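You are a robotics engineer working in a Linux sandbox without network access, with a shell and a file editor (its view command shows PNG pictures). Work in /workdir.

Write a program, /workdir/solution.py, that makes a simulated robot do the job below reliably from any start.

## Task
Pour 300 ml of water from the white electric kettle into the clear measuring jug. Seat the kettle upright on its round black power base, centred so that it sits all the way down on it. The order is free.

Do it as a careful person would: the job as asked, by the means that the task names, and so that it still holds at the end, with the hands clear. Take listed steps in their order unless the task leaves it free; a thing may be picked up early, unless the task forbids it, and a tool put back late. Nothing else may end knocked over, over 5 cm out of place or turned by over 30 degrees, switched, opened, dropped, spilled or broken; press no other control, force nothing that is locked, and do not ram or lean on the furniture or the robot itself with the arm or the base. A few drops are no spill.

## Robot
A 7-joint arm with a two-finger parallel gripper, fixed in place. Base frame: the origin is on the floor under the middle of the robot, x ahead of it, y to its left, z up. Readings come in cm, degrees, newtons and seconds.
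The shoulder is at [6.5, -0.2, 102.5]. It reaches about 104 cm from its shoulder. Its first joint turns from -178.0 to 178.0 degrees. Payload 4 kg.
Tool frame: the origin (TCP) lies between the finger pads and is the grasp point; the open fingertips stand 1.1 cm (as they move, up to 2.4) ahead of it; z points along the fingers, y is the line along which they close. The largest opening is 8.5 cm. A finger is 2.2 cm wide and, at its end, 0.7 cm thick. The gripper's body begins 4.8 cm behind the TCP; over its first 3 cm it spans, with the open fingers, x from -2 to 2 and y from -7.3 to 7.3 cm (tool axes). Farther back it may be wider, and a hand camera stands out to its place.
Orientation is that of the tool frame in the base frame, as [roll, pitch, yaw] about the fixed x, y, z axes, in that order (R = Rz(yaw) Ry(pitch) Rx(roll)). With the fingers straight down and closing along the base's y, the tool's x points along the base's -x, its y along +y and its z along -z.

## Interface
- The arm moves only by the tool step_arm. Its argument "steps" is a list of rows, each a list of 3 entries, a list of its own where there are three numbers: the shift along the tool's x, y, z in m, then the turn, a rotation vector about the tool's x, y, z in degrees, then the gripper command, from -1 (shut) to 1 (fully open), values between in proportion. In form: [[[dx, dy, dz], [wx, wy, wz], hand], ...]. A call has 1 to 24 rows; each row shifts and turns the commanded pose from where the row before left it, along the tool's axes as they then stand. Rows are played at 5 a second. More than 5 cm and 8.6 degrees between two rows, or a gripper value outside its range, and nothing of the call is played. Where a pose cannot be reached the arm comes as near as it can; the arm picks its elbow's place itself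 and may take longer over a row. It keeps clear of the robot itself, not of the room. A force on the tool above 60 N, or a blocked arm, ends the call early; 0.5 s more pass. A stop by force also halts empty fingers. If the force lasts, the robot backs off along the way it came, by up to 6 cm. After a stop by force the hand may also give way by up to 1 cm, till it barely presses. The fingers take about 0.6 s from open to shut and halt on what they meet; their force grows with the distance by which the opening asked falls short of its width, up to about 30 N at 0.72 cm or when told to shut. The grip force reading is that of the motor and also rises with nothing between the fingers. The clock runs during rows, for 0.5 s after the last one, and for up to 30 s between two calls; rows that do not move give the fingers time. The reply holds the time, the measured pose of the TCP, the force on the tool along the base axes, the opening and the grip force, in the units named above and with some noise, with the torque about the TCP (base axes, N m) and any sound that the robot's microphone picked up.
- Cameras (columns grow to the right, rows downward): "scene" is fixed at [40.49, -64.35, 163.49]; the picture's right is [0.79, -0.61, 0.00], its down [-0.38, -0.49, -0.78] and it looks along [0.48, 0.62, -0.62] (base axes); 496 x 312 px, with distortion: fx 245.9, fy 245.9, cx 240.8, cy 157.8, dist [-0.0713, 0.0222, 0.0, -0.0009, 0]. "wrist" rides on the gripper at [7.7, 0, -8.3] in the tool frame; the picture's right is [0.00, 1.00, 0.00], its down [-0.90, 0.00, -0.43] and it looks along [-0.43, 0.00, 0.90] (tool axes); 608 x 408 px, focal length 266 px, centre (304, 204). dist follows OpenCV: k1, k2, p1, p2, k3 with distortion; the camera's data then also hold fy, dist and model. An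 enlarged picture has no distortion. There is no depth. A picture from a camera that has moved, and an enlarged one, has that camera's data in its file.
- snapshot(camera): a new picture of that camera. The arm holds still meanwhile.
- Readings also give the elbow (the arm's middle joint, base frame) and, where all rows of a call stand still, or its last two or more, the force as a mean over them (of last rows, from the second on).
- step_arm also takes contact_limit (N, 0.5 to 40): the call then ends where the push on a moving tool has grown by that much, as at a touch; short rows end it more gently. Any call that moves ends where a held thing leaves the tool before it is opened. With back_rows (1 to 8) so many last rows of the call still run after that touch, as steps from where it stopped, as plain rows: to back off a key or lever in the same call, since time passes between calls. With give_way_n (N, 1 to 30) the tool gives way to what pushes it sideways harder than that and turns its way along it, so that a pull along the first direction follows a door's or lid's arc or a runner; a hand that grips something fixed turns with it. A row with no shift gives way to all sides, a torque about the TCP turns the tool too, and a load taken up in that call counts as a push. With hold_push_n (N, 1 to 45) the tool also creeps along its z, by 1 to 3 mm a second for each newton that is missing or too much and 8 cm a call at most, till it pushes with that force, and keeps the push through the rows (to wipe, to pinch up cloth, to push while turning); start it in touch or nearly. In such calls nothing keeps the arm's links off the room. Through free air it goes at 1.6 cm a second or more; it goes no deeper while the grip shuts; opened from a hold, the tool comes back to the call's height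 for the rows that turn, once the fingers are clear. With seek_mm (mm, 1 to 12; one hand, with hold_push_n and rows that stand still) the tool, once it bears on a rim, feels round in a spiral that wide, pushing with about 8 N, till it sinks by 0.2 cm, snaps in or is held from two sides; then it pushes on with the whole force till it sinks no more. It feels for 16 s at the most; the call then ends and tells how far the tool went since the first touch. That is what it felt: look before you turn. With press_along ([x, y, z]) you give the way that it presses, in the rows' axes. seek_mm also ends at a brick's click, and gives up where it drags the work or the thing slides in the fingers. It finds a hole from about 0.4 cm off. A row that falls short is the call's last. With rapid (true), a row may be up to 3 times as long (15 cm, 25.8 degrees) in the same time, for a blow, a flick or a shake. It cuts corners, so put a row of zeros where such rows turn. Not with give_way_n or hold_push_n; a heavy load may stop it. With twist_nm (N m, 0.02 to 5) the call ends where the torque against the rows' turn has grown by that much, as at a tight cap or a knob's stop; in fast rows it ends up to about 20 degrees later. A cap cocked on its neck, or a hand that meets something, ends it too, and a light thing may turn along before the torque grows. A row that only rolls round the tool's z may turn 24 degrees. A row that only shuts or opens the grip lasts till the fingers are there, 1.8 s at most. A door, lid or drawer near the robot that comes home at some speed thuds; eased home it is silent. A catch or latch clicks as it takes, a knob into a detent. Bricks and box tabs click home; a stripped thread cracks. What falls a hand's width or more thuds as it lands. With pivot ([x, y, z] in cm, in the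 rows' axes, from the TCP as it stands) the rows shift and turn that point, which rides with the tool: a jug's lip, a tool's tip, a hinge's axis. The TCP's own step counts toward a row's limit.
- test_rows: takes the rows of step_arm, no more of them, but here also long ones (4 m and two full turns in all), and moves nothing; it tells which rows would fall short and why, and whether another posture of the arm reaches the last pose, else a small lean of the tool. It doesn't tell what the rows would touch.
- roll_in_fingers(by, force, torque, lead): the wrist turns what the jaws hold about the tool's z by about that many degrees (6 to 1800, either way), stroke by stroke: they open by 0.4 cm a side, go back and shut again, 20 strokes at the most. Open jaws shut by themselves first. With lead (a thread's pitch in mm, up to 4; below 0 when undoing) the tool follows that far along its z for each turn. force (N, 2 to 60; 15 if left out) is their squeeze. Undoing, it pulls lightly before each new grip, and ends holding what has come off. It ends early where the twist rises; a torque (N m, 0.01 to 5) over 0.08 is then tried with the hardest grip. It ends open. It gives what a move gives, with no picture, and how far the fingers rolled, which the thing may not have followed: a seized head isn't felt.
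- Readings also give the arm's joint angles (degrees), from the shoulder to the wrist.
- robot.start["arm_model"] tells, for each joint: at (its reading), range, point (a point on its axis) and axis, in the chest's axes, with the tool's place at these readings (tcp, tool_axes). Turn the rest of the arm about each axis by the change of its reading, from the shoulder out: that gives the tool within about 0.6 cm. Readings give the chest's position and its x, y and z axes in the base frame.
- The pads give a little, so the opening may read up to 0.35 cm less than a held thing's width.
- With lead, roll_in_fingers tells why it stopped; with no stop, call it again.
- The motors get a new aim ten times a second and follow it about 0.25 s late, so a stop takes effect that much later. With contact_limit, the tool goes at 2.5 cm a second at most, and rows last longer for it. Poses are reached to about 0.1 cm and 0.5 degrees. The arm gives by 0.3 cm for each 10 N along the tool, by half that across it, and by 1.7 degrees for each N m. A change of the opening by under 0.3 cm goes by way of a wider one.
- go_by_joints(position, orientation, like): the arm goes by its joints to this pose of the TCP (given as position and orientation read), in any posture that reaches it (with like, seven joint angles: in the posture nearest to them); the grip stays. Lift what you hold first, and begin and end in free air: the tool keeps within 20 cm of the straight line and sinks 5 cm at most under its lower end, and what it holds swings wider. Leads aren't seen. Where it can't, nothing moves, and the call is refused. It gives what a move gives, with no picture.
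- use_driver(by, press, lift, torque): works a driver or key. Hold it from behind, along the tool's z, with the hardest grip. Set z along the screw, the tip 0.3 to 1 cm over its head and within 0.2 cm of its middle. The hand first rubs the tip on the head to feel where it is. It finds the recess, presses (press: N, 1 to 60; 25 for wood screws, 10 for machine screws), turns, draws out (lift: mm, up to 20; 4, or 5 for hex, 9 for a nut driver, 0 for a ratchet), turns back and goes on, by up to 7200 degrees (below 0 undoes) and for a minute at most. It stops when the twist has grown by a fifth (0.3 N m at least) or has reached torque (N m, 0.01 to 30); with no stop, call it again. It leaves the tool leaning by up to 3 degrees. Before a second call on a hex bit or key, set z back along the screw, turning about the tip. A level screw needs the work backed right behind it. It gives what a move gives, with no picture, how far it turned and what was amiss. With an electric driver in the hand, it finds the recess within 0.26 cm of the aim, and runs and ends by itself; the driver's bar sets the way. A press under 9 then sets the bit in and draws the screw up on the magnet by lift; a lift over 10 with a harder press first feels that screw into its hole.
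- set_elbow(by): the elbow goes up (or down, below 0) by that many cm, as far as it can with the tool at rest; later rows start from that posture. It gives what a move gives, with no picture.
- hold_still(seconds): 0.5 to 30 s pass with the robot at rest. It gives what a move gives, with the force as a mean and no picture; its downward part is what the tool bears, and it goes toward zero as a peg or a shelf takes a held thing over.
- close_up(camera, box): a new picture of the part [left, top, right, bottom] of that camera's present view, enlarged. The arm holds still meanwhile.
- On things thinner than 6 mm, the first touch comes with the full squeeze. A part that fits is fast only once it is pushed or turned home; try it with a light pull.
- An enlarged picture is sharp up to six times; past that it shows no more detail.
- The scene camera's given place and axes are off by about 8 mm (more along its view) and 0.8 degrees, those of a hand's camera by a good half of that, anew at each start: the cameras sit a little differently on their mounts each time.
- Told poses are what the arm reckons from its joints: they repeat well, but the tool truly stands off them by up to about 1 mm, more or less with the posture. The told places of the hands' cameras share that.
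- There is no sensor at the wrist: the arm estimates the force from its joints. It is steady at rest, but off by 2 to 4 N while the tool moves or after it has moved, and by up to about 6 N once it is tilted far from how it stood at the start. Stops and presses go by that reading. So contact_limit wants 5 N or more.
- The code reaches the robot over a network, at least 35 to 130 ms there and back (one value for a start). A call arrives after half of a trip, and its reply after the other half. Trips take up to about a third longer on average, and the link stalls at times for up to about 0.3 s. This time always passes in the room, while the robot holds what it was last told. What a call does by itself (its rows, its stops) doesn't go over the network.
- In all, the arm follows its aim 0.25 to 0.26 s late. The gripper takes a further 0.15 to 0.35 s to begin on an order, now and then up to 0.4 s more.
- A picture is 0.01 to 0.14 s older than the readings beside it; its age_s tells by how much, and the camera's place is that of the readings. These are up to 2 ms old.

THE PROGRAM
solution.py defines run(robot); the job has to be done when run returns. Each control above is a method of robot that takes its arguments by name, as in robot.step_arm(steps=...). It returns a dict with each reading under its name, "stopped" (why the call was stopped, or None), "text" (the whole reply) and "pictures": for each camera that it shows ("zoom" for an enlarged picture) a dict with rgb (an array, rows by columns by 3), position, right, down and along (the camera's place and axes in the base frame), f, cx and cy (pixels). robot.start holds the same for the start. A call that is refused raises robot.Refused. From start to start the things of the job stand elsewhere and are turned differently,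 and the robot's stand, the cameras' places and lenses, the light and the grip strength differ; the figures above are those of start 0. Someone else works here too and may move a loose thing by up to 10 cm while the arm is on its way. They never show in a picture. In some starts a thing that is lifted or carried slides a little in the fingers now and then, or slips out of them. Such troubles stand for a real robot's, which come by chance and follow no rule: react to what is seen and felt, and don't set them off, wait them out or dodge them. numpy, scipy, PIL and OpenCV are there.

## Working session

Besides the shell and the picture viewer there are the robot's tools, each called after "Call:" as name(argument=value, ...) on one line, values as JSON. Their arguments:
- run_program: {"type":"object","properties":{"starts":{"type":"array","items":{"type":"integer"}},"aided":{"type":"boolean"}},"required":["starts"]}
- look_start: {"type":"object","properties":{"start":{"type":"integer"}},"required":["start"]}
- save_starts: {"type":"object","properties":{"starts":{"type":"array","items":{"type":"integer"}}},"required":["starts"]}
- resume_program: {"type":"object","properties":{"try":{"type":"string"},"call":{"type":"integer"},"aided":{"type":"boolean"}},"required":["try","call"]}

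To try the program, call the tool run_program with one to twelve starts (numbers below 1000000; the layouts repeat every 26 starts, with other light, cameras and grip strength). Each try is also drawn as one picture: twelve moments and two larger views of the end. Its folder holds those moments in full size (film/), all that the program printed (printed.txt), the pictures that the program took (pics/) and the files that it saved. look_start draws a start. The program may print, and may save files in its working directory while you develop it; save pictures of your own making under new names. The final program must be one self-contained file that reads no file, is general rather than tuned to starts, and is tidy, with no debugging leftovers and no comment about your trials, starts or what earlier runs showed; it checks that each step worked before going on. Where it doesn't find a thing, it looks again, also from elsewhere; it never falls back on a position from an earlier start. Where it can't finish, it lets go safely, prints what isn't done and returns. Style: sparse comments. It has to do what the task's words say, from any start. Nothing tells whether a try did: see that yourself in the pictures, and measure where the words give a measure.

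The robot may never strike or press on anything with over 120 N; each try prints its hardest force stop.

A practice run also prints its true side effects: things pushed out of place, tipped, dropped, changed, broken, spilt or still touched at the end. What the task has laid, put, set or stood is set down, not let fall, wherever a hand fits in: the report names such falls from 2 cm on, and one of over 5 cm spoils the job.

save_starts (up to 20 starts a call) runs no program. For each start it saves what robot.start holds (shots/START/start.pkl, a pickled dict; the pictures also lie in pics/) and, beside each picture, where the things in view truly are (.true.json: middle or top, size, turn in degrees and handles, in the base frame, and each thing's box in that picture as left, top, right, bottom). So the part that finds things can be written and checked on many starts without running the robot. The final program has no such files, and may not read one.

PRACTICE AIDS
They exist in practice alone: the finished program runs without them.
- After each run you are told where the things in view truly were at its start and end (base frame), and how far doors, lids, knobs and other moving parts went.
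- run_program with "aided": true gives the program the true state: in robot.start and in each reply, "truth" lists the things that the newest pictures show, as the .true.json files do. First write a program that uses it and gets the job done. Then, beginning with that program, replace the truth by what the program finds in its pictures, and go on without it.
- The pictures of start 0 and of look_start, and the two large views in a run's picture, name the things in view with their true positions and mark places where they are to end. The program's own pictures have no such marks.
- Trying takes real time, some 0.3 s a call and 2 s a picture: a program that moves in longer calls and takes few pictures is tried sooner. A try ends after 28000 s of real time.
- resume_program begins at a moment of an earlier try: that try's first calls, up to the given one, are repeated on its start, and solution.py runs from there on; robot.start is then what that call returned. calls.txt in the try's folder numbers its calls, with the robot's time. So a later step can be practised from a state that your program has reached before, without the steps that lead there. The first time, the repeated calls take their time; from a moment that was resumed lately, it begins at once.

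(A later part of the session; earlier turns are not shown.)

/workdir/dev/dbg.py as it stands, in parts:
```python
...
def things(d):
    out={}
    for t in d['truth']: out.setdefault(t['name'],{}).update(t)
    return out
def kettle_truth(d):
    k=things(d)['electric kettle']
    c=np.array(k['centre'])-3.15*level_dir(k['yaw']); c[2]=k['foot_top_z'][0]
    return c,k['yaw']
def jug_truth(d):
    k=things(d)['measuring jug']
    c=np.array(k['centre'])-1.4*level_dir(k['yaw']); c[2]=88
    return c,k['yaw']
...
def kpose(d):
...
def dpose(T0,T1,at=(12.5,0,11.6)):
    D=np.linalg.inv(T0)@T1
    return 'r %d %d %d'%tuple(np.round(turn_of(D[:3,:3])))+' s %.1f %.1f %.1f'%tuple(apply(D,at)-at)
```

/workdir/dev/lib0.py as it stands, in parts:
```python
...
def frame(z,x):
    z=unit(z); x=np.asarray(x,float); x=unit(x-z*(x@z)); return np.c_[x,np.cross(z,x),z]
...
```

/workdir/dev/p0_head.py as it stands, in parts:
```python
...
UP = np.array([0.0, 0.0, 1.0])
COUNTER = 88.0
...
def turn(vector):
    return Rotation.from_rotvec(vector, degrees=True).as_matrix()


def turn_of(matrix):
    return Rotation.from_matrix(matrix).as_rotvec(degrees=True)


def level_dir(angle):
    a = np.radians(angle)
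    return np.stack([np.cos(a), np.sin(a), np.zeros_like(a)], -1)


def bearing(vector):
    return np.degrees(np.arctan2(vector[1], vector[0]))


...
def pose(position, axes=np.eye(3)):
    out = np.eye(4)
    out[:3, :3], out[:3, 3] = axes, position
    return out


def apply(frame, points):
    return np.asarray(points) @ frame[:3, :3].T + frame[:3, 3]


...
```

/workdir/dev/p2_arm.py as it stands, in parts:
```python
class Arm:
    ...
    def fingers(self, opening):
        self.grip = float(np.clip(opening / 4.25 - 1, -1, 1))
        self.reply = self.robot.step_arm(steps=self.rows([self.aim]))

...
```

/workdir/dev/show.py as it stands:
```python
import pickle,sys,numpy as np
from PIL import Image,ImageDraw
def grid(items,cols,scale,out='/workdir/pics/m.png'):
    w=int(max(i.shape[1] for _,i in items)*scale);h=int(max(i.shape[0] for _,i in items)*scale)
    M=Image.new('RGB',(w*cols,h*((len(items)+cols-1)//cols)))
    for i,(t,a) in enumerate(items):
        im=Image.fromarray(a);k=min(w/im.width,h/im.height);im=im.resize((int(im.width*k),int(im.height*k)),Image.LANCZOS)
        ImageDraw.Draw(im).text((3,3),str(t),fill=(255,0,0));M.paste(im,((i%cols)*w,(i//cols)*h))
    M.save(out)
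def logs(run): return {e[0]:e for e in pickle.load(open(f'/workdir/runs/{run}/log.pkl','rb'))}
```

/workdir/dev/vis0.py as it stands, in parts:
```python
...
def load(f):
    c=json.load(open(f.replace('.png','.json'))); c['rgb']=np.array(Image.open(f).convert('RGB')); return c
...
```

Call:
run_program(starts=[38,45,46,49,6,15,10,1], aided=true)

```text
start 38: the program ran to its end; ended at 19 s after 33 calls; force stops 0; side effects: none; picture: runs/019_start38/film.png
truly, at the start (base frame, cm): electric kettle middle [41.2, 44.7, 97.8], turned 12.0 degrees; measuring jug middle [45.4, 1.5, 95.2], turned 72.0 degrees; kettle base top [90.2, 13.2, 91.0], turned -83.0 degrees; kettle lid middle [38.4, 44.1, 107.9], turned to -0.0 degrees (shut 0.0, open 82.0); kettle switch middle [45.6, 35.8, 90.2], turned to -0.0 degrees (shut 0.0, open 14.0); teaspoon middle [61.0, 39.5, 88.7], turned -82.0 degrees
truly, at the end (base frame, cm): electric kettle middle [41.2, 44.7, 97.8], turned 12.0 degrees; measuring jug middle [45.4, 1.5, 95.2], turned 72.0 degrees; kettle base top [90.2, 13.2, 91.0], turned -83.0 degrees; kettle lid middle [38.4, 44.1, 107.9], turned to -0.0 degrees (shut 0.0, open 82.0)
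truly, parts that move: kettle lid turns from 0 (shut) to 82 (open) degrees: -0 at the start, -0 to -0 on the way, -0 at the end; kettle switch turns from 0 (shut) to 14 (open) degrees: -0 at the start, -0 to -0 on the way, -0 at the end
True 19.4 [42.3, -19.8, -1.5, 88.2, -1.0, 63.6, 1.1]

start 45: the program ran to its end; ended at 19 s after 34 calls; force stops 0; side effects: none; picture: runs/019_start45/film.png
truly, at the start (base frame, cm): electric kettle middle [34.4, 22.3, 97.8], turned -90.0 degrees; measuring jug middle [31.8, -7.6, 95.2], turned 162.0 degrees; kettle base top [82.7, 0.8, 90.0], turned -114.0 degrees; kettle lid middle [34.5, 25.1, 107.9], turned to -0.0 degrees (shut 0.0, open 82.0); kettle switch middle [24.7, 20.0, 90.2], turned to -0.0 degrees (shut 0.0, open 14.0)
truly, at the end (base frame, cm): electric kettle middle [34.4, 22.3, 97.8], turned -90.0 degrees; measuring jug middle [31.8, -7.6, 95.2], turned 162.0 degrees; kettle base top [82.7, 0.8, 90.0], turned -114.0 degrees; kettle lid middle [34.5, 25.1, 107.9], turned to -0.0 degrees (shut 0.0, open 82.0); kettle switch middle [24.7, 20.0, 90.2], turned to -0.0 degrees (shut 0.0, open 14.0)
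truly, parts that move: kettle lid turns from 0 (shut) to 82 (open) degrees: -0 at the start, -0 to -0 on the way, -0 at the end; kettle switch turns from 0 (shut) to 14 (open) degrees: -0 at the start, -0 to -0 on the way, -0 at the end
True 19.1 [58.6, -20.2, 6.5, 88.1, 8.0, 64.3, -6.6]

start 46: the program ran to its end; ended at 28 s after 35 calls; force stops 0; side effects: none; picture: runs/019_start46/film.png
truly, at the start (base frame, cm): electric kettle middle [37.0, 25.9, 97.8], turned 175.0 degrees; measuring jug middle [40.2, -3.9, 95.2], turned -174.0 degrees; kettle base top [87.1, 8.5, 90.6], turned 125.0 degrees; kettle lid middle [39.8, 25.6, 107.9], turned to -0.0 degrees (shut 0.0, open 82.0); dish cloth middle [45.9, -16.3, 89.4], its own corners [[43.8, -12.6, 88.1], [40.0, -18.3, 88.1], [53.1, -23.5, 88.1], [55.4, -4.8, 88.1]], 30% lying open; kitchen scale tare button middle [61.6, -9.0, 89.9], slid to -0.0 (shut 0.0, open 0.2)
truly, at the end (base frame, cm): electric kettle middle [37.0, 25.9, 97.8], turned 175.0 degrees; measuring jug middle [40.2, -3.9, 95.2], turned -174.0 degrees; kettle base top [87.1, 8.5, 90.6], turned 125.0 degrees; kettle lid middle [39.8, 25.6, 107.9], turned to -0.0 degrees (shut 0.0, open 82.0); kettle switch middle [35.4, 35.7, 90.2], turned to -0.0 degrees (shut 0.0, open 14.0)
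truly, parts that move: kettle lid turns from 0 (shut) to 82 (open) degrees: -0 at the start, -0 to -0 on the way, -0 at the end; kitchen scale tare button slides from 0 (shut) to 2 (open) mm: -0 at the start, -0 to -0 on the way, -0 at the end; kettle switch turns from 0 (shut) to 14 (open) degrees: -0 at the start, -0 to -0 on the way, -0 at the end
True 28.1 [45.5, -19.7, 0.3, 87.8, 0.4, 64.0, -0.3]

start 49: the program ran to its end; ended at 26 s after 34 calls; force stops 0; side effects: none; picture: runs/019_start49/film.png
truly, at the start (base frame, cm): electric kettle middle [58.7, -7.4, 97.8], turned -95.0 degrees; measuring jug middle [36.9, -36.2, 95.2], turned 27.0 degrees; kettle base top [76.2, -50.3, 89.7], turned -129.0 degrees; kettle lid middle [59.0, -4.6, 107.9], turned to -0.0 degrees (shut 0.0, open 82.0); kettle switch middle [48.9, -8.9, 90.2], turned to -0.0 degrees (shut 0.0, open 14.0)
truly, at the end (base frame, cm): electric kettle middle [58.7, -7.4, 97.8], turned -95.0 degrees; measuring jug middle [36.9, -36.2, 95.2], turned 27.0 degrees; kettle base top [76.2, -50.3, 89.7], turned -129.0 degrees
truly, parts that move: kettle lid turns from 0 (shut) to 82 (open) degrees: -0 at the start, -0 to -0 on the way, -0 at the end; kettle switch turns from 0 (shut) to 14 (open) degrees: -0 at the start, -0 to -0 on the way, -0 at the end
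True 25.9 [30.7, -19.9, -6.4, 88.0, -8.6, 64.1, 7.7]

start 6: the program ran to its end; ended at 24 s after 34 calls; force stops 0; side effects: none; picture: runs/019_start6/film.png
truly, at the start (base frame, cm): electric kettle middle [45.3, -3.2, 97.8], turned -142.0 degrees; measuring jug middle [24.2, -19.7, 95.2], turned 1.0 degrees; kettle base top [69.2, -47.9, 89.7], turned -127.0 degrees; dish cloth middle [13.9, -44.0, 89.4], its own corners [[15.0, -39.9, 88.1], [8.3, -41.2, 88.1], [13.8, -54.2, 88.1], [28.7, -42.6, 88.1]], 30% lying open; kitchen scale tare button middle [31.8, -50.1, 89.9], slid to -0.0 (shut 0.0, open 0.2); teapot lid middle [29.6, -68.5, 100.9], turned -45.0 degrees
truly, at the end (base frame, cm): electric kettle middle [45.3, -3.2, 97.8], turned -142.0 degrees; measuring jug middle [24.2, -19.7, 95.2], turned 1.0 degrees; kettle base top [69.2, -47.9, 89.7], turned -127.0 degrees; kettle lid middle [47.6, -1.5, 107.9], turned to -0.0 degrees (shut 0.0, open 82.0)
truly, parts that move: kitchen scale tare button slides from 0 (shut) to 2 (open) mm: -0 at the start, -0 to -0 on the way, -0 at the end; kettle lid turns from 0 (shut) to 82 (open) degrees: -0 at the start, -0 to -0 on the way, -0 at the end; kettle switch turns from 0 (shut) to 14 (open) degrees: -0 at the start, -0 to -0 on the way, -0 at the end
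True 24.1 [38.5, -19.7, -3.2, 88.0, -3.4, 63.8, 3.3]

start 15: the program ran to its end; ended at 23 s after 35 calls; force stops 0; side effects: none; picture: runs/019_start15/film.png
truly, at the start (base frame, cm): electric kettle middle [32.9, 25.9, 97.8], turned -120.0 degrees; measuring jug middle [33.3, -5.5, 95.2], turned -14.0 degrees; kettle base top [66.8, 12.8, 89.7], turned -88.0 degrees; dish cloth middle [40.9, -21.3, 89.4], its own corners [[38.8, -17.6, 88.1], [35.0, -23.3, 88.1], [48.1, -28.5, 88.1], [50.4, -9.9, 88.1]], 30% lying open; kitchen scale tare button middle [57.9, -13.0, 89.9], slid to -0.0 (shut 0.0, open 0.2)
truly, at the end (base frame, cm): electric kettle middle [32.9, 25.9, 97.8], turned -120.0 degrees; measuring jug middle [33.3, -5.5, 95.2], turned -14.0 degrees; kettle base top [66.8, 12.8, 89.7], turned -88.0 degrees; kettle lid middle [34.4, 28.3, 107.9], turned to -0.0 degrees (shut 0.0, open 82.0); kettle switch middle [23.4, 28.6, 90.2], turned to -0.0 degrees (shut 0.0, open 14.0)
truly, parts that move: kitchen scale tare button slides from 0 (shut) to 2 (open) mm: -0 at the start, -0 to -0 on the way, -0 at the end; kettle lid turns from 0 (shut) to 82 (open) degrees: -0 at the start, -0 to -0 on the way, -0 at the end; kettle switch turns from 0 (shut) to 14 (open) degrees: -0 at the start, -0 to -0 on the way, -0 at the end
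True 22.7 [57.3, -20.1, 5.8, 88.3, 7.3, 63.9, -6.4]

start 10: the program ran to its end; ended at 21 s after 34 calls; force stops 0; side effects: none; picture: runs/019_start10/film.png
truly, at the start (base frame, cm): electric kettle middle [35.8, 35.6, 97.8], turned 175.0 degrees; measuring jug middle [40.0, 15.3, 95.2], turned 178.0 degrees; kettle base top [77.8, 29.6, 89.7], turned 178.0 degrees; dish cloth middle [40.9, -6.3, 89.4], its own corners [[38.8, -2.6, 88.1], [35.0, -8.3, 88.1], [48.1, -13.5, 88.1], [50.4, 5.1, 88.1]], 30% lying open; kettle lid middle [38.6, 35.3, 107.9], turned to -0.0 degrees (shut 0.0, open 82.0); kitchen scale tare button middle [57.9, 2.0, 89.9], slid to -0.0 (shut 0.0, open 0.2); teapot lid middle [69.4, -12.5, 100.9], turned 0.0 degrees
truly, at the end (base frame, cm): electric kettle middle [35.8, 35.6, 97.8], turned 175.0 degrees; measuring jug middle [40.0, 15.3, 95.2], turned 178.0 degrees; kettle base top [77.8, 29.6, 89.7], turned 178.0 degrees; kettle lid middle [38.6, 35.3, 107.9], turned to -0.0 degrees (shut 0.0, open 82.0)
truly, parts that move: kettle lid turns from 0 (shut) to 82 (open) degrees: -0 at the start, -0 to -0 on the way, -0 at the end; kitchen scale tare button slides from 0 (shut) to 2 (open) mm: -0 at the start, -0 to -0 on the way, -0 at the end
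True 21.3 [59.3, -20.3, 6.8, 88.5, 8.4, 63.9, -7.4]

start 1: the program ran to its end; ended at 21 s after 33 calls; force stops 0; side effects: none; picture: runs/019_start1/film.png
truly, at the start (base frame, cm): electric kettle middle [30.7, 28.4, 97.8], turned 118.0 degrees; measuring jug middle [30.9, 1.5, 95.2], turned 166.0 degrees; kettle base top [68.8, 21.4, 89.7], turned -84.0 degrees; kettle lid middle [32.0, 25.9, 107.9], turned to -0.0 degrees (shut 0.0, open 82.0); kettle switch middle [38.0, 35.1, 90.2], turned to -0.0 degrees (shut 0.0, open 14.0); teaspoon middle [51.0, 39.5, 88.7], turned -82.0 degrees; tumbler middle [64.2, 40.5, 95.0], turned -90.0 degrees
truly, at the end (base frame, cm): electric kettle middle [30.7, 28.4, 97.8], turned 118.0 degrees; measuring jug middle [30.9, 1.5, 95.2], turned 166.0 degrees; kettle base top [68.8, 21.4, 89.7], turned -84.0 degrees; kettle lid middle [32.0, 25.9, 107.9], turned to -0.0 degrees (shut 0.0, open 82.0); kettle switch middle [38.0, 35.1, 90.2], turned to -0.0 degrees (shut 0.0, open 14.0)
truly, parts that move: kettle lid turns from 0 (shut) to 82 (open) degrees: -0 at the start, -0 to -0 on the way, -0 at the end; kettle switch turns from 0 (shut) to 14 (open) degrees: -0 at the start, -0 to -0 on the way, -0 at the end
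True 20.8 [38.1, -19.9, -3.0, 88.2, -4.2, 63.7, 3.8]
```

```bash
cd /workdir/dev; python3 -c "
from show import *
L=pickle.load(open('/workdir/runs/019_start38/log.pkl','rb'))
grid([(e[0],e[1]['rgb']) for e in L[1:]],4,0.62)
"
```

```text
(no output)
```

View /workdir/pics/m.png

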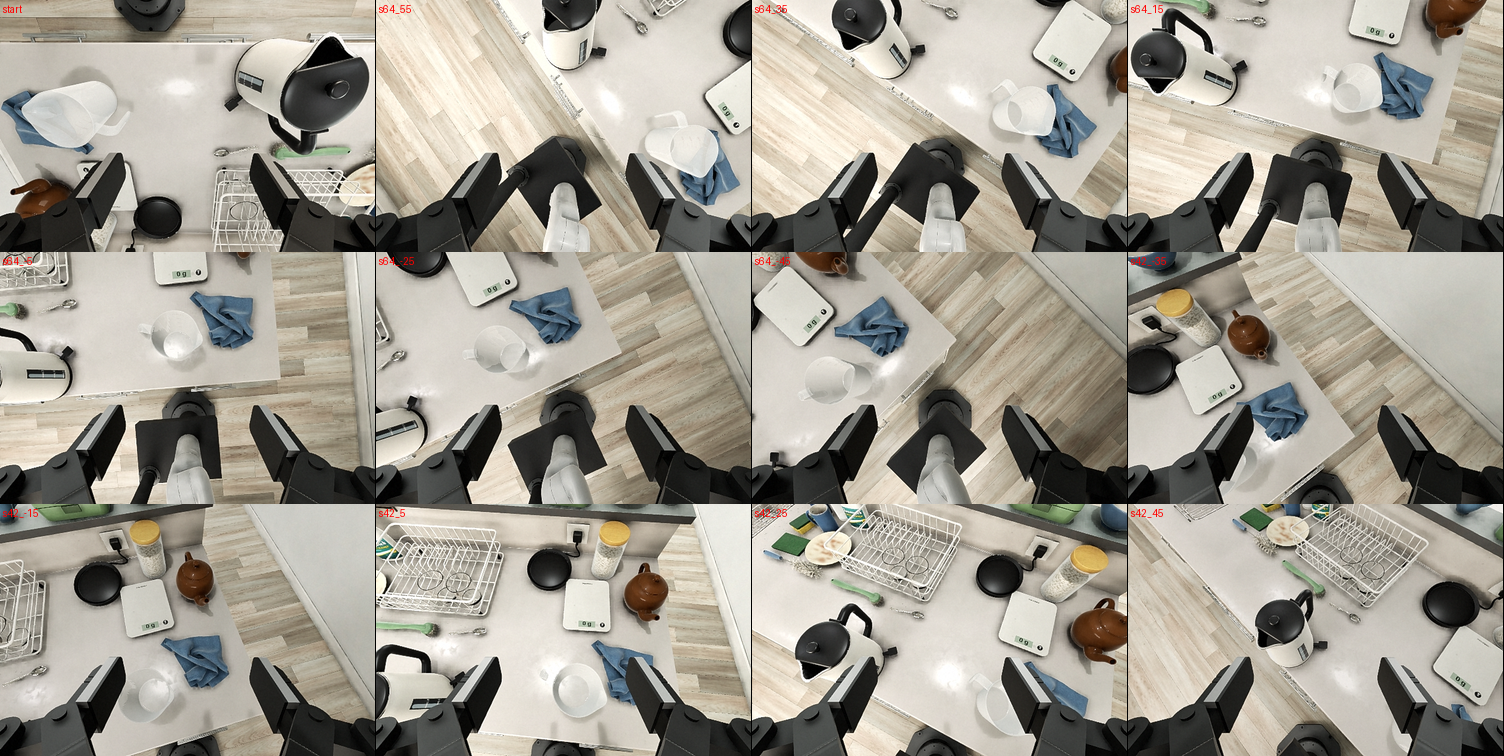

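```bash
cd /workdir/dev; cat > p3_view.py <<'E'


class View:
    """One picture of the wrist camera; slip is that camera's measured error on its mount."""

    def __init__(self, picture):
        self.rgb = picture["rgb"]
        self.gray = cv2.cvtColor(self.rgb.astype(np.float32), cv2.COLOR_RGB2GRAY)
        self.told = pose(picture["position"], np.array([picture[k] for k in ("right", "down", "along")]).T)
        self.frame = self.told
        self.focal = picture["f"]
        self.centre = np.array([picture["cx"], picture["cy"]]) - 0.5

    def pixels(self, points):
        local = (points - self.frame[:3, 3]) @ self.frame[:3, :3]
        return self.centre + self.focal * local[..., :2] / np.maximum(local[..., 2:], 0.1)

    def shows(self, pixels):
        """Inside the picture and not behind the fingers."""
        across, down = np.moveaxis((pixels - self.centre) / self.focal, -1, 0)
        inside = ((pixels > 2) & (pixels < np.array(self.gray.shape[::-1]) - 3)).all(-1)
        return inside & ((down < 0.1) | (np.abs(across) < 0.28))

    def sample(self, image, pixels):
        return cv2.remap(image, pixels.astype(np.float32), None, cv2.INTER_LINEAR, borderMode=cv2.BORDER_REPLICATE)


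CELL = 0.4
GRID = np.stack(np.meshgrid(np.arange(5, 110, CELL), np.arange(-80, 80, CELL)), -1)


def ring_votes(views, radius, height, dark):
    """For each cell of GRID, how well the views show a level circle round it."""
    reach = int(radius / CELL) + 3
    offsets = CELL * (np.arange(-reach, reach + 1) + 1j * np.arange(-reach, reach + 1)[:, None])
    band = np.exp(-((np.abs(offsets) - radius) / CELL) ** 2).astype(np.float32)
    band /= band.sum()
    kernel = band * np.exp(1j * np.angle(offsets) * (1 if dark else 2))
    points = np.dstack([GRID, np.full(GRID.shape[:2], height)])
    field, count = 0, 0
    for view in views:
        pixels = view.pixels(points)
        seen = view.shows(pixels)
        flat = cv2.GaussianBlur(view.sample(cv2.GaussianBlur(view.gray, (0, 0), 0.6), pixels), (0, 0), 0.6)
        rows, columns = np.gradient(flat)
        slope = columns + 1j * rows
        slope /= np.hypot(np.abs(slope), 0.3 * flat + 3 if dark else 1.5)
        field, count = field + seen * (slope if dark else slope ** 2), count + seen
    votes = sum(cv2.filter2D(part(field), -1, part(kernel)) for part in (np.real, np.imag))
    return votes / (cv2.filter2D(count.astype(np.float32), -1, band) + 1.5)
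E
cat > lab.py <<'E'
import pickle,glob,time,json,numpy as np
for f in ('p0_head','p1_kin','p2_arm','p3_view','dbg'): exec(open(f'/workdir/dev/{f}.py').read())
from show import grid
np.set_printoptions(precision=2,suppress=True,linewidth=170)
def load(run): return pickle.load(open(f'/workdir/runs/{run}/log.pkl','rb'))
def alltruth(L):
    out={}
    for e in L:
        for k,v in things({'truth':e[5]}).items(): out.setdefault(k,{}).update(v)
    return {'truth':list(out.values())}
SURV=['019_start%d'%s for s in (38,45,46,49,6,15,10,1)]
E
cat > t5.py <<'E'
exec(open('lab.py').read())
def peaks(m,n=3):
    m=m.copy();out=[]
    for i in range(n):
        k=np.unravel_index(m.argmax(),m.shape); out.append((GRID[k],m[k])); m[np.linalg.norm(GRID-GRID[k],axis=-1)<7]=-1
    return out
for run in SURV:
    L=load(run); V=[View(e[1]) for e in L[2:]]; tr=alltruth(L); t=time.time()
    c,yaw=kettle_truth(tr); J,_=jug_truth(tr); B=np.array(things(tr)['kettle base']['top'])
    maps={'K':(ring_votes(V,6.1,107.8,True),c),'B':(ring_votes(V,8.95,89.8,True),B),'Jr':(ring_votes(V,5.9,102.5,False),J),'Jb':(ring_votes(V,4.7,88.2,False),J)}
    maps['J']=(maps['Jr'][0]+cv2.dilate(maps['Jb'][0],np.ones((3,3))),J)
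    print(run,round(time.time()-t,1))
    for k,(m,p) in maps.items(): print('  ',k,' | '.join('%s %.2f'%(np.round(x-p[:2],1),v) for x,v in peaks(m)))
E
python3 t5.py
```

```text
019_start38 0.4
   K [0.5 0.4] 0.42 | [ 66.1 -74.4] 0.18 | [ 64.9 -56.8] 0.14
   B [ 0.  -0.4] 0.36 | [-38.8 -31.2] 0.23 | [ -8.8 -38. ] 0.20
   Jr [ 0.8 -0.2] 0.45 | [ 30.8 -21. ] 0.30 | [ 56.  -23.4] 0.26
   Jb [42.4 12.2] 0.48 | [ 0.4 -0.2] 0.45 | [26.8 37.8] 0.34
   J [ 0.8 -0.2] 0.90 | [26.4 37.8] 0.58 | [  2.4 -15.8] 0.51
019_start45 0.4
   K [0.2 0.6] 0.41 | [ 64.2 -48.2] 0.23 | [66.6 -3. ] 0.17
   B [-0.5  0.4] 0.52 | [-12.9 -35.2] 0.21 | [-40.9 -28. ] 0.20
   Jr [ 2.3 35.6] 0.42 | [0.3 0. ] 0.37 | [ 53.5 -11.6] 0.31
   Jb [0.3 0.4] 0.45 | [45.1  9.2] 0.38 | [  4.3 -16.8] 0.36
   J [0.3 0. ] 0.83 | [ 2.7 35.2] 0.58 | [ 53.5 -10.8] 0.56
019_start46 0.4
   K [0.5 0.4] 0.50 | [ 64.9 -38.4] 0.26 | [ 32.5 -18.8] 0.17
   B [0.3 0.3] 0.48 | [-11.3 -33.3] 0.21 | [-40.5 -26.1] 0.19
   Jr [0.6 0.2] 0.46 | [ 0.2 31. ] 0.42 | [ 29.4 -16.2] 0.30
   Jb [0.6 0.2] 0.42 | [16.2 56.2] 0.31 | [24.6 42.2] 0.30
   J [0.6 0.2] 0.87 | [ 1.4 31. ] 0.60 | [24.6 41.8] 0.55
019_start49 0.4
   K [ 0.4 -0.1] 0.39 | [  4.  -36.5] 0.23 | [  6.4 -27.7] 0.18
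   B [0.  0.3] 0.46 | [-32.4 -27.7] 0.18 | [-48.   -1.3] 0.13
   Jr [ 0.1 -0.4] 0.43 | [27.3 31.6] 0.39 | [30.9 -4.4] 0.31
   Jb [ 37.7 -10.4] 0.40 | [ 0.1 -0.8] 0.34 | [-28.7  36.4] 0.28
   J [ 0.1 -0.4] 0.76 | [44.5  8.8] 0.38 | [ 56.9 -16.4] 0.37
019_start6 0.4
   K [-0.4  0.5] 0.39 | [ 10.  -36.7] 0.20 | [ 41.6 -49.9] 0.16
   B [-1.   1.9] 0.47 | [-40.6 -21.3] 0.22 | [-56.6  60.3] 0.13
   Jr [-0.2  0.1] 0.43 | [26.6 18.5] 0.39 | [ 72.6 -35.1] 0.35
   Jb [ 42.6 -23.1] 0.40 | [ 26.2 -47.9] 0.35 | [85.  46.5] 0.29
   J [-0.2  0.1] 0.69 | [26.6 18.1] 0.58 | [ 26.2 -48.3] 0.51
019_start15 0.4
   K [0.5 0.6] 0.42 | [ 64.5 -46.2] 0.19 | [ 59.3 -62.2] 0.16
   B [0.2 0.4] 0.56 | [  3.4 -42.4] 0.21 | [-25.  -35.2] 0.20
   Jr [ 3.9 36.4] 0.41 | [ 0.3 -0. ] 0.36 | [ 74.7 -13.6] 0.31
   Jb [30.7 19.2] 0.39 | [  5.9 -14.8] 0.37 | [1.1 0.4] 0.35
   J [ 0.3 -0. ] 0.71 | [  6.7 -14.8] 0.50 | [ 4.3 36.4] 0.50
019_start10 0.4
   K [0.1 0.3] 0.46 | [ 60.1 -38.1] 0.26 | [ 26.1 -10.1] 0.17
   B [-0.8  0. ] 0.51 | [-36.  -37.6] 0.20 | [ -6.4 -42.8] 0.19
   Jr [ 0.4 -0.1] 0.40 | [-0.4 22.7] 0.39 | [ 47.2 -12.9] 0.30
   Jb [ 0.4 -0.1] 0.51 | [32.  13.9] 0.36 | [ -3.6 -20.5] 0.35
   J [ 0.4 -0.1] 0.91 | [19.6 32.3] 0.54 | [ 0.  22.7] 0.52
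019_start1 0.4
   K [ 0. -0.] 0.39 | [ 66.  -38.8] 0.22 | [ 28. -10.] 0.16
   B [-0.6 -0.2] 0.56 | [  1.  -45.8] 0.21 | [-27.4 -39. ] 0.20
   Jr [-0.1  0. ] 0.40 | [-0.1 24.8] 0.36 | [ 33.5 -20.4] 0.29
   Jb [0.3 0. ] 0.43 | [31.5 18. ] 0.39 | [  5.1 -16. ] 0.37
   J [-0.1  0. ] 0.83 | [-0.1 24.8] 0.53 | [  5.9 -16.4] 0.48
```

```bash
cd /workdir/dev; cat > p4_fit.py <<'E'


def unit(vectors):
    return vectors / (np.linalg.norm(vectors, axis=-1, keepdims=True) + 1e-9)


def ring(radius, height, keep=None):
    """Points of a level circle, with the ways along it and out of it."""
    out = level_dir(np.arange(0.0, 360, 4))
    out = out if keep is None else out[keep(out)]
    return np.stack([radius * out + height * UP, np.cross(UP, out), out], 1)


def tube(path, radius, eye):
    """The same for both borders of a round bar, as seen from eye."""
    along = unit(np.gradient(path, axis=0))
    sight = unit(np.cross(along, np.cross(eye - path, along)))
    lean = radius / np.sum(sight * (eye - path), 1, keepdims=True)
    sides = [lean * sight + side * np.sqrt(np.abs(1 - lean ** 2)) * np.cross(along, sight) for side in (1, -1)]
    return np.concatenate([np.stack([path + radius * out, along, out], 1) for out in sides])


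def nudged(frame, by):
    return frame @ pose(by[:3], turn(by[3:]))


def edges(view, outline, frame, reach):
    """Where the picture has an edge within reach of each point of an outline.

    Outlines of black parts point from dark to light; the clear jug's edges may go either way.
    """
    marks, dark = outline(apply(np.linalg.inv(frame), view.frame[:3, 3]))
    pixels = view.pixels(apply(frame, marks[:, 0]))
    seen = view.shows(pixels)
    if seen.sum() < 8:
        return None
    marks, pixels = marks[seen], pixels[seen]
    along, out = (view.pixels(apply(frame, marks[:, 0] + 0.05 * marks[:, i])) - pixels for i in (1, 2))
    normal = unit(along[:, ::-1] * [1, -1])
    normal *= np.sign(np.sum(normal * out, 1, keepdims=True))
    scale = np.median(np.linalg.norm(along, axis=1)) / 0.05
    step = max(0.5, reach * scale / 16)
    offsets = step * np.arange(-20, 21)
    profile = view.sample(cv2.GaussianBlur(view.gray, (0, 0), max(0.6, step)),
                          pixels[:, None] + normal[:, None] * offsets[:, None])
    slope = np.gradient(profile, axis=1)
    slope = slope / (profile + 60) * 100 if dark else np.abs(cv2.blur(slope, (1, 3)))
    best = np.argmax((slope * np.exp(-0.5 * (offsets / max(reach * scale, 2)) ** 2))[:, 1:-1], 1) + 1
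    before, peak, after = (slope[np.arange(len(best)), best + i] for i in (-1, 0, 1))
    shift = offsets[best] + step * np.clip((after - before) / (2 * (2 * peak - before - after) + 1e-6), -1, 1)
    weight = np.clip(peak / (4.0 if dark else 1.0), 0, 1)
    slack = max(0.7, 0.25 * reach * scale)
    return marks[:, 0], pixels + normal * shift[:, None], normal * (weight / slack)[:, None], weight * (np.abs(shift) < 2 * slack)


def fit(views, things, reaches, mount=np.zeros(6)):
    """Lay outlines on the pictures' edges.

    things holds (outline, pose, how far each of its six freedoms may be off); mount is the same for the camera.
    Returns the poses, the share of each outline that met an edge, and the camera's shift.
    """
    spread = np.array([thing[2] for thing in things] + [mount], float)
    cameras = [view.frame for view in views]

    def place(x):
        shifts = x.reshape(-1, 6) * spread
        for view, camera in zip(views, cameras):
            view.frame = nudged(camera, shifts[-1])
        return [nudged(thing[1], shift) for thing, shift in zip(things, shifts)]

    def misfit(x):
        frames = place(x)
        return np.concatenate([x] + [np.sum((view.pixels(apply(frames[i], points)) - found) * normal, 1)
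                                     for view, i, (points, found, normal, _) in pairs])

    x = np.zeros(spread.size)
    for reach in reaches:
        frames = place(x)
        pairs = [(view, i, edges(view, thing[0], frames[i], reach)) for view in views for i, thing in enumerate(things)]
        pairs = [pair for pair in pairs if pair[2]]
        x = least_squares(misfit, x, loss="cauchy", max_nfev=8).x
    shares = [np.mean(np.concatenate([[0.0]] + [pair[2][3] for pair in pairs if pair[1] == i])) for i in range(len(things))]
    return place(x), shares, x[-6:] * mount
E
cat >> lab.py <<'E'
exec(open('/workdir/dev/p4_fit.py').read())
from scipy.interpolate import CubicSpline
def draw(view,items,box=None,k=3):
    im=cv2.resize((255*(view.rgb/255.)**0.7).astype(np.uint8),None,fx=k,fy=k,interpolation=cv2.INTER_CUBIC); P=[]
    for outline,frame in items:
        m,_=outline(apply(np.linalg.inv(frame),view.frame[:3,3])); px=(view.pixels(apply(frame,m[:,0]))+.5)*k-.5; P.append(px)
        for p in px:
            if np.abs(p).max()<1e4: cv2.circle(im,(int(p[0]*8),int(p[1]*8)),8,(255,0,0),-1,cv2.LINE_AA,3)
    P=np.concatenate(P); lo=np.maximum(P.min(0)-20*k,0).astype(int); hi=(P.max(0)+20*k).astype(int)
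    return im[lo[1]:hi[1],lo[0]:hi[0]]
def ktrue(tr):
    c,yaw=kettle_truth(tr); T=kpose(tr)
    if T is not None: c=np.r_[T[:2,3],88]; yaw=bearing(T[:3,0])
    return pose(c,turn(yaw*UP))
E
cat > t6.py <<'E'
exec(open('lab.py').read())
ctrl=np.array([(6.2,17.9),(9.3,18.2),(11.5,17.2),(12.3,15),(12.55,11.3),(12.8,7.5),(12,5.2),(10,4.2),(8,3.8)])
def path(c):
    s=np.r_[0,np.cumsum(np.linalg.norm(np.diff(c,axis=0),axis=1))]; p=CubicSpline(s,c)(np.linspace(0.8,s[-1]-.5,44)); return np.c_[p[:,0],0*p[:,0],p[:,1]]
def kettle(eye): return np.concatenate([tube(path(ctrl),1.15,eye),ring(6.1,19.8),ring(7.8,0,lambda o:o@eye>7.8)]),True
ims=[]
for run,tags in (('018_start28',('pre','k')),('018_start80',('pre','k')),('013_start0',('kettlez','pre1'))):
    L=load(run); 
    for tag in tags:
        e=[e for e in L if e[0]==tag][0]; T=ktrue(alltruth(L[:3] if run[:3]=='018' else L)); v=View(e[1])
        (F,),sh,_=fit([v],[(kettle,T,[1,1,1,0,0,5])],(1.5,.8,.4,.3)); print(run,tag,dpose(T,F,(0,0,0)),sh)
        ims.append((tag,draw(v,[(kettle,F)])))
grid(ims,3,500/max(i.shape[1] for _,i in ims))
E
python3 t6.py
```

```text
018_start28 pre r 0 0 1 s -0.4 -0.1 0.0 [np.float64(0.8842105263157894)]
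018_start28 k r 0 0 0 s -0.4 -0.0 -1.5 [np.float64(0.7777438836390745)]
018_start80 pre r 0 0 -1 s 0.5 -0.4 -0.1 [np.float64(0.7879341466835251)]
018_start80 k r 0 0 1 s 0.3 -0.1 -0.7 [np.float64(0.7665194973932298)]
013_start0 kettlez r 0 0 1 s 0.1 0.3 -1.9 [np.float64(0.6799617605856177)]
013_start0 pre1 r 0 0 1 s -0.5 0.2 -0.9 [np.float64(0.5272929786988897)]
```

View /workdir/pics/m.png

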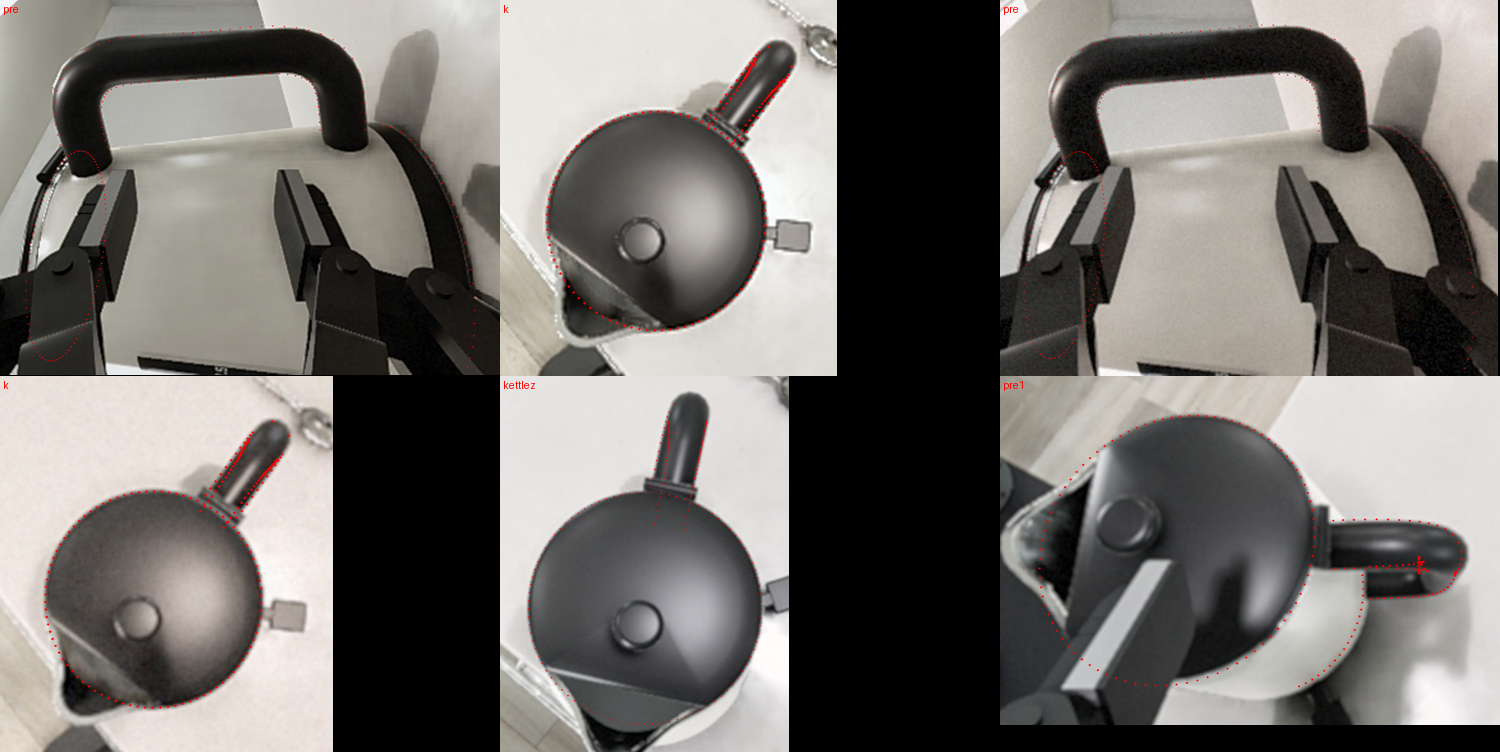

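```bash
cd /workdir/dev; cat > t7.py <<'E'
exec(open('lab.py').read())
from scipy.sparse import lil_matrix
names='tr lidr lidz footr footz br1 bz1 br2 bz2'.split()
ctrl0=np.array([(7.0,17.95),(9.3,18.1),(11.4,17.2),(12.3,15),(12.55,11.3),(12.75,7.5),(12,5.2),(10.2,4.2),(8.4,3.9)])
S0=np.r_[1.08,5.95,19.9,7.7,0.1,8.95,2.3,8.95,0.1,np.zeros(9)]
SIG=np.r_[.2,.3,.5,.3,.05,.3,.3,.3,.05,np.full(9,.4)]
nrm=unit(np.gradient(ctrl0,axis=0))[:,::-1]*[1,-1]
def path(S):
    c=ctrl0+S[9:,None]*nrm; s=np.r_[0,np.cumsum(np.linalg.norm(np.diff(ctrl0,axis=0),axis=1))]; p=CubicSpline(s,c)(np.linspace(0.3,s[-1]-.2,44)); return np.c_[p[:,0],0*p[:,0],p[:,1]]
def marks(kind,S,eye):
    if kind=='K':
        m=np.concatenate([tube(path(S),S[0],eye),ring(S[1],S[2]),ring(S[3],S[4])]); n=len(m)-180
        d=eye-m[:,0]; t=np.clip(-(m[:,0,:2]*d[:,:2]).sum(1)/(d[:,:2]**2).sum(1),0,1); p=m[:,0]+t[:,None]*d
        keep=~((np.hypot(p[:,0],p[:,1])<7.9-0.085*p[:,2])&(p[:,2]<20.5)&(t>0))
        keep[n:n+90]=(eye[2]>24)&(m[n:n+90,2,0]>-0.6)&(m[n:n+90,2,0]<0.95)
        keep[n+90:]=m[n+90:,2]@eye>9
        return m,keep
    m=np.concatenate([ring(S[5],S[6]),ring(S[7],S[8])]); f=m[:,2]@eye
    return m,np.r_[f[:90]<8,f[90:]>10]
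obs=[];starts=[]
for run in sorted(glob.glob('/workdir/runs/01[389]_*')):
    run=run.split('/')[-1]; L=load(run)
    if run[:3]=='018': L=[L[0],L[1]]
    tr=alltruth(L); T=ktrue(tr); b=things(tr).get('kettle base',{}).get('top')
    for e in L:
        if 'dist' in e[1] or e[0] in('pre2','pre3'): continue
        obs.append((len(starts),View(e[1]),'K',T))
        if b and abs(b[2]-89.7)<.05 and run[:3]!='018': obs.append((len(starts),View(e[1]),'B',pose([b[0],b[1],88])))
    starts.append(run)
x=np.zeros(18+6*len(starts)); MS=np.array([.35,.35,.35,.35,.35,.35])
for reach in (1.2,.6,.35,.25,.25):
    S=S0+x[:18]*SIG; P=[]
    for i,v,kind,T in obs:
        v.frame=nudged(v.told,x[18+6*i:24+6*i]*MS); eye=apply(np.linalg.inv(T),v.frame[:3,3]); m,keep=marks(kind,S,eye)
        keep&=v.shows(v.pixels(apply(T,m[:,0])))
        r=edges(v,lambda e:(m[keep],True),T,reach)
        if r and (kind=='K' or np.mean(r[3])>.4): P.append((i,v,kind,T,eye,keep,r))
    def res(x):
        S=S0+x[:18]*SIG; out=[x]
        for i,v,kind,T,eye,keep,r in P:
            v.frame=nudged(v.told,x[18+6*i:24+6*i]*MS); m,_=marks(kind,S,eye)
            out.append(np.sum((v.pixels(apply(T,m[keep,0]))-r[1])*r[2],1))
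        return np.concatenate(out)
    n=len(res(x)); sp=lil_matrix((n,len(x)),dtype=int); sp[:len(x)]=np.eye(len(x)); k=len(x)
    for p in P: m=len(p[6][0]); sp[k:k+m,:18]=1; sp[k:k+m,18+6*p[0]:24+6*p[0]]=1; k+=m
    x=least_squares(res,x,loss='cauchy',jac_sparsity=sp,max_nfev=8).x
    S=S0+x[:18]*SIG; print(reach,dict(zip(names,np.round(S,2).tolist())),np.median(np.abs(res(x))))
print((ctrl0+S[9:,None]*nrm).round(2).tolist())
M={r:x[18+6*i:24+6*i]*MS for i,r in enumerate(starts)}
for r,m in M.items(): print(r,m)
print(np.std(list(M.values()),0),np.mean(list(M.values()),0)); pickle.dump(M,open('mounts.pkl','wb'))
E
time python3 t7.py
```

```text
1.2 {'tr': 1.05, 'lidr': 5.82, 'lidz': 19.6, 'footr': 7.9, 'footz': 0.1, 'br1': 8.8, 'bz1': 2.17, 'br2': 8.86, 'bz2': 0.1} 0.46774973242792717
0.6 {'tr': 1.06, 'lidr': 5.86, 'lidz': 19.68, 'footr': 7.89, 'footz': 0.1, 'br1': 8.83, 'bz1': 2.16, 'br2': 8.88, 'bz2': 0.1} 0.720856495707065
0.35 {'tr': 1.04, 'lidr': 5.86, 'lidz': 19.69, 'footr': 7.89, 'footz': 0.1, 'br1': 8.85, 'bz1': 2.12, 'br2': 8.89, 'bz2': 0.1} 0.7147510918157685
0.25 {'tr': 1.05, 'lidr': 5.86, 'lidz': 19.68, 'footr': 7.89, 'footz': 0.11, 'br1': 8.86, 'bz1': 2.12, 'br2': 8.88, 'bz2': 0.1} 0.7061208089073587
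0.25 {'tr': 1.05, 'lidr': 5.86, 'lidz': 19.68, 'footr': 7.89, 'footz': 0.11, 'br1': 8.87, 'bz1': 2.1, 'br2': 8.88, 'bz2': 0.1} 0.6887548393632402
[[7.01, 17.82], [9.26, 17.87], [11.34, 17.14], [12.2, 14.98], [12.42, 11.29], [12.61, 7.51], [11.98, 5.22], [10.21, 4.16], [8.41, 3.84]]
013_start0 [ 0.17 -0.02 -0.16  0.04  0.2   0.27]
013_start10 [ 0.14  0.29  0.08 -0.22  0.08  0.08]
013_start12 [ 0.02 -0.13 -0.23  0.14  0.02  0.16]
013_start19 [ 0.24  0.08 -0.07 -0.07  0.13 -0.04]
013_start20 [-0.3  -0.29  0.17  0.23 -0.2   0.09]
013_start23 [-0.36 -0.09  0.08 -0.09 -0.08 -0.1 ]
013_start4 [-0.02  0.41 -0.6   0.18 -0.21 -0.17]
013_start6 [ 0.02 -0.21 -0.44  0.14  0.19  0.29]
018_start2 [-0.07 -0.15 -0.11  0.09 -0.04 -0.02]
018_start28 [ 0.13 -0.25 -0.02  0.11  0.06 -0.01]
018_start54 [-0.04  0.28  0.11 -0.13 -0.01  0.01]
018_start80 [-0.14  0.26  0.14 -0.08 -0.08  0.  ]
019_start1 [ 0.19  0.06 -0.05 -0.   -0.09  0.09]
019_start10 [ 0.06  0.24 -0.03 -0.12  0.03 -0.02]
019_start15 [-0.08  0.38 -0.19 -0.29  0.39  0.2 ]
019_start38 [-0.14  0.32  0.53 -0.33  0.04 -0.34]
019_start45 [ 0.16  0.13 -0.17 -0.2   0.11 -0.01]
019_start46 [-0.06  0.25  0.37 -0.24  0.09 -0.09]
019_start49 [-0.19  0.42 -0.5  -0.42 -0.27 -0.01]
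019_start6 [ 0.03 -0.19 -0.57  0.2   0.19  0.42]
[0.16 0.23 0.29 0.19 0.16 0.17] [-0.01  0.09 -0.08 -0.05  0.03  0.04]
real	1m4.660s
user	1m7.737s
sys	0m0.618s
```

```bash
cd /workdir/dev; cat > p5_things.py <<'E'


HANDLE = CubicSpline([0, 2.3, 4.5, 6.9, 10.6, 14.4, 16.8, 18.9, 20.7], [
    (7.0, 0, 17.82), (9.26, 0, 17.87), (11.34, 0, 17.14), (12.2, 0, 14.98), (12.42, 0, 11.29), (12.61, 0, 7.51),
    (11.98, 0, 5.22), (10.21, 0, 4.16), (8.41, 0, 3.84)])(np.linspace(0.3, 20.5, 44))


def handle_outline(eye):
    marks = tube(HANDLE, 1.05, eye)
    sight = eye - marks[:, 0]
    ahead = np.clip(-np.sum(marks[:, 0, :2] * sight[:, :2], 1) / np.sum(sight[:, :2] ** 2, 1), 0, 1)
    x, y, z = (marks[:, 0] + ahead[:, None] * sight).T
    return marks[(np.hypot(x, y) > 7.9 - 0.085 * z) | (z > 20.5) | (ahead == 0)], True


def kettle_outline(eye):
    """The kettle stands on its origin with the handle toward x."""
    lid = ring(5.86, 19.7, lambda out: (np.abs(out[:, 0] - 0.175) < 0.775) & (eye[2] > 24))
    return np.concatenate([handle_outline(eye)[0], lid, ring(7.89, 0.1, lambda out: out @ eye > 9)]), True


def base_outline(eye):
    return np.concatenate([ring(8.87, 2.1, lambda out: out @ eye < 8), ring(8.88, 0.1, lambda out: out @ eye > 10)]), True


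def contrast(views, outline, frame):
    """How much lighter the pictures are just outside an outline than just inside."""
    gains = []
    for view in views:
        marks = outline(apply(np.linalg.inv(frame), view.frame[:3, 3]))[0]
        pixels = view.pixels(apply(frame, marks[:, None, 0] + marks[:, None, 2] * [[-0.7], [0.7]]))
        inside, outside = view.sample(view.gray, pixels)[view.shows(pixels).all(1)].T
        gains.append((outside - inside) / (outside + inside + 40))
    return np.mean(np.concatenate(gains + [np.zeros(20)]))


def peaks(votes, count):
    votes, found = votes.copy(), []
    for _ in range(count):
        best = np.unravel_index(votes.argmax(), votes.shape)
        found.append((np.r_[GRID[best], COUNTER], votes[best]))
        votes[np.linalg.norm(GRID - GRID[best], axis=-1) < 6] = -1
    return found
E
cat >> lab.py <<'E'
exec(open('/workdir/dev/p5_things.py').read())
E
cat > t8.py <<'E'
exec(open('lab.py').read())
M=pickle.load(open('mounts.pkl','rb'))
for run in SURV:
    L=load(run); V=[View(e[1]) for e in L if 'dist' not in e[1]]; tr=alltruth(L); t=time.time()
    T=ktrue(tr); B=np.array(things(tr)['kettle base']['top'])
    k=peaks(ring_votes(V,5.86,107.7,True),1)[0]; b=peaks(ring_votes(V,8.87,89.7,True),1)[0]
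    sc=[contrast(V,handle_outline,pose(k[0],turn(a*UP))) for a in range(0,360,5)]; a=5*np.argmax(sc)
    t1=time.time()
    (K,Bf),sh,m=fit(V,[(kettle_outline,pose(k[0],turn(a*UP)),[1,1,0,0,0,5]),(base_outline,pose(b[0]),[1,1,.3,3,3,0])],(1.5,.8,.4,.3),np.array([.3,.3,.3,.25,.25,.25]))
    print(run,'%.1f %.1f'%(t1-t,time.time()-t1),'%.2f %.2f'%(max(sc),np.median(sc)),'K',dpose(T,K,(0,0,0)),'B',apply(Bf,[0,0,1.7])-B,turn_of(Bf[:3,:3]),np.array(sh),m-M[run])
E
python3 t8.py
```

```text
019_start38 0.5 0.4 0.54 -0.00 K r 0 0 0 s 0.1 -0.0 0.0 B [ 0.36  0.13 -0.77] [ 3.18 -4.93  0.  ] [0.89 0.76] [ 0.24  0.14  0.33  0.25 -0.26  0.05]
019_start45 0.4 0.4 0.41 -0.00 K r 0 0 0 s -0.1 0.1 0.0 B [ 0.32  0.28 -0.66] [1.82 3.61 0.  ] [0.79 0.76] [-0.06 -0.07 -0.06  0.11  0.02 -0.2 ]
019_start46 0.5 0.3 0.45 -0.00 K r 0 0 0 s -0.0 0.0 0.0 B [-0.04 -0.07 -1.14] [2.71 1.8  0.  ] [0.83 0.66] [-0.11  0.03  0.06 -0.02  0.17 -0.08]
019_start49 0.4 0.3 0.52 -0.00 K r 0 0 0 s -0.1 0.1 0.0 B [ 0.26 -0.04 -0.12] [-0.58  0.04  0.  ] [0.9  0.99] [ 0.02 -0.19 -0.14 -0.12 -0.09 -0.11]
019_start6 0.4 0.3 0.34 -0.01 K r 0 0 0 s -0.2 -0.0 0.0 B [ 0.69 -0.33 -0.47] [-0.49  1.04  0.  ] [0.71 0.86] [-0.13  0.03 -0.15  0.23 -0.03 -0.08]
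019_start15 0.4 0.3 0.36 -0.00 K r 0 0 0 s -0.2 -0.1 0.0 B [ 0.21  0.06 -0.02] [-0.91  0.26  0.  ] [0.73 0.97] [-0.21  0.02 -0.07  0.14  0.15  0.04]
019_start10 0.4 0.3 0.55 -0.00 K r 0 0 0 s 0.1 0.0 0.0 B [-0.29 -0.13  0.22] [ 0.16 -0.33  0.  ] [0.91 0.98] [-0.12  0.02 -0.03 -0.11  0.08 -0.03]
019_start1 0.4 0.3 0.27 -0.00 K r 0 0 0 s 0.1 -0.1 0.0 B [0.04 0.02 0.08] [ 0.02 -0.48  0.  ] [0.65 0.98] [ 0.15 -0.06 -0.08 -0.   -0.13 -0.02]
```

```bash
cd /workdir/dev; cat > t9.py <<'E'
exec(open('lab.py').read())
M=pickle.load(open('mounts.pkl','rb')); ims=[]
for s in (12,19,20,0,4,6,10,23):
    run='013_start%d'%s; L=load(run); V=[View(e[1]) for e in L if e[0] in('base','basez','over','jug','kettle')]; tr=alltruth(L)
    for v in V: v.frame=nudged(v.frame,M[run])
    B=np.array(things(tr)['kettle base']['top']); b=peaks(ring_votes(V,8.87,89.7,True),1)[0]
    for W in (V,V[2:3]):
        (Bf,),sh,m=fit(W,[(base_outline,pose(b[0]),[1,1,1,8,8,0])],(1.5,1.5,.8,.8,.4,.3,.2))
        print(run,'B',apply(Bf,[0,0,1.7])-B,turn_of(Bf[:3,:3]),np.array(sh),Bf[2,3])
    if s in(12,19,20): ims.append((s,draw(V[2],[(base_outline,Bf)],k=2))); ims.append((s,V[1].rgb))
grid([ims[i] for i in (0,2,4,1,3,5)],3,500/max(i.shape[1] for _,i in ims))
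E
python3 t9.py
```

```text
013_start12 B [ 0.21  0.06 -0.19] [ -1.17 -10.35   0.  ] [0.78] 89.13666730700808
013_start12 B [ 0.22 -0.11 -0.04] [0.96 4.82 0.  ] [0.58] 89.26416467771811
013_start19 B [-0.26 -0.24 -0.33] [-2.69  5.51  0.  ] [0.59] 87.9781524309374
013_start19 B [-0.3  -0.16 -0.26] [3.98 5.49 0.  ] [0.56] 88.05540524322721
013_start20 B [ 0.   -0.07 -0.53] [5.54 3.3  0.  ] [0.55] 88.37810123440094
013_start20 B [ 0.01 -0.51  0.67] [ 4.03 14.18  0.  ] [0.36] 89.62636233436531
013_start0 B [ 0.03  0.04 -0.23] [-0.71 -1.91  0.  ] [0.74] 87.77586486400747
013_start0 B [-0.18 -0.09  0.22] [-0.69 -0.33  0.  ] [0.93] 88.21923910249396
013_start4 B [-0.19 -0.04  0.14] [0.21 0.08 0.  ] [0.95] 88.13798868697243
013_start4 B [-0.24 -0.1   0.24] [0.26 0.06 0.  ] [0.91] 88.2372348677626
013_start6 B [ 0.04  0.24 -0.72] [6.09 3.4  0.  ] [0.65] 87.2893615958798
013_start6 B [ 0.28  0.19 -1.23] [ 7.9  -0.57  0.  ] [0.59] 86.78165294483755
013_start10 B [-0.31 -0.17  0.28] [ 0.13 -0.22  0.  ] [0.91] 88.2832423263752
013_start10 B [-0.37 -0.2   0.4 ] [-0.06  0.08  0.  ] [0.95] 88.40202593326636
013_start23 B [-0.   -0.08  0.03] [ 0.23 -0.34  0.  ] [0.83] 88.03325828217223
013_start23 B [-0.15  0.03  0.45] [-0.15 -0.08  0.  ] [0.9] 88.44662784650508
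```

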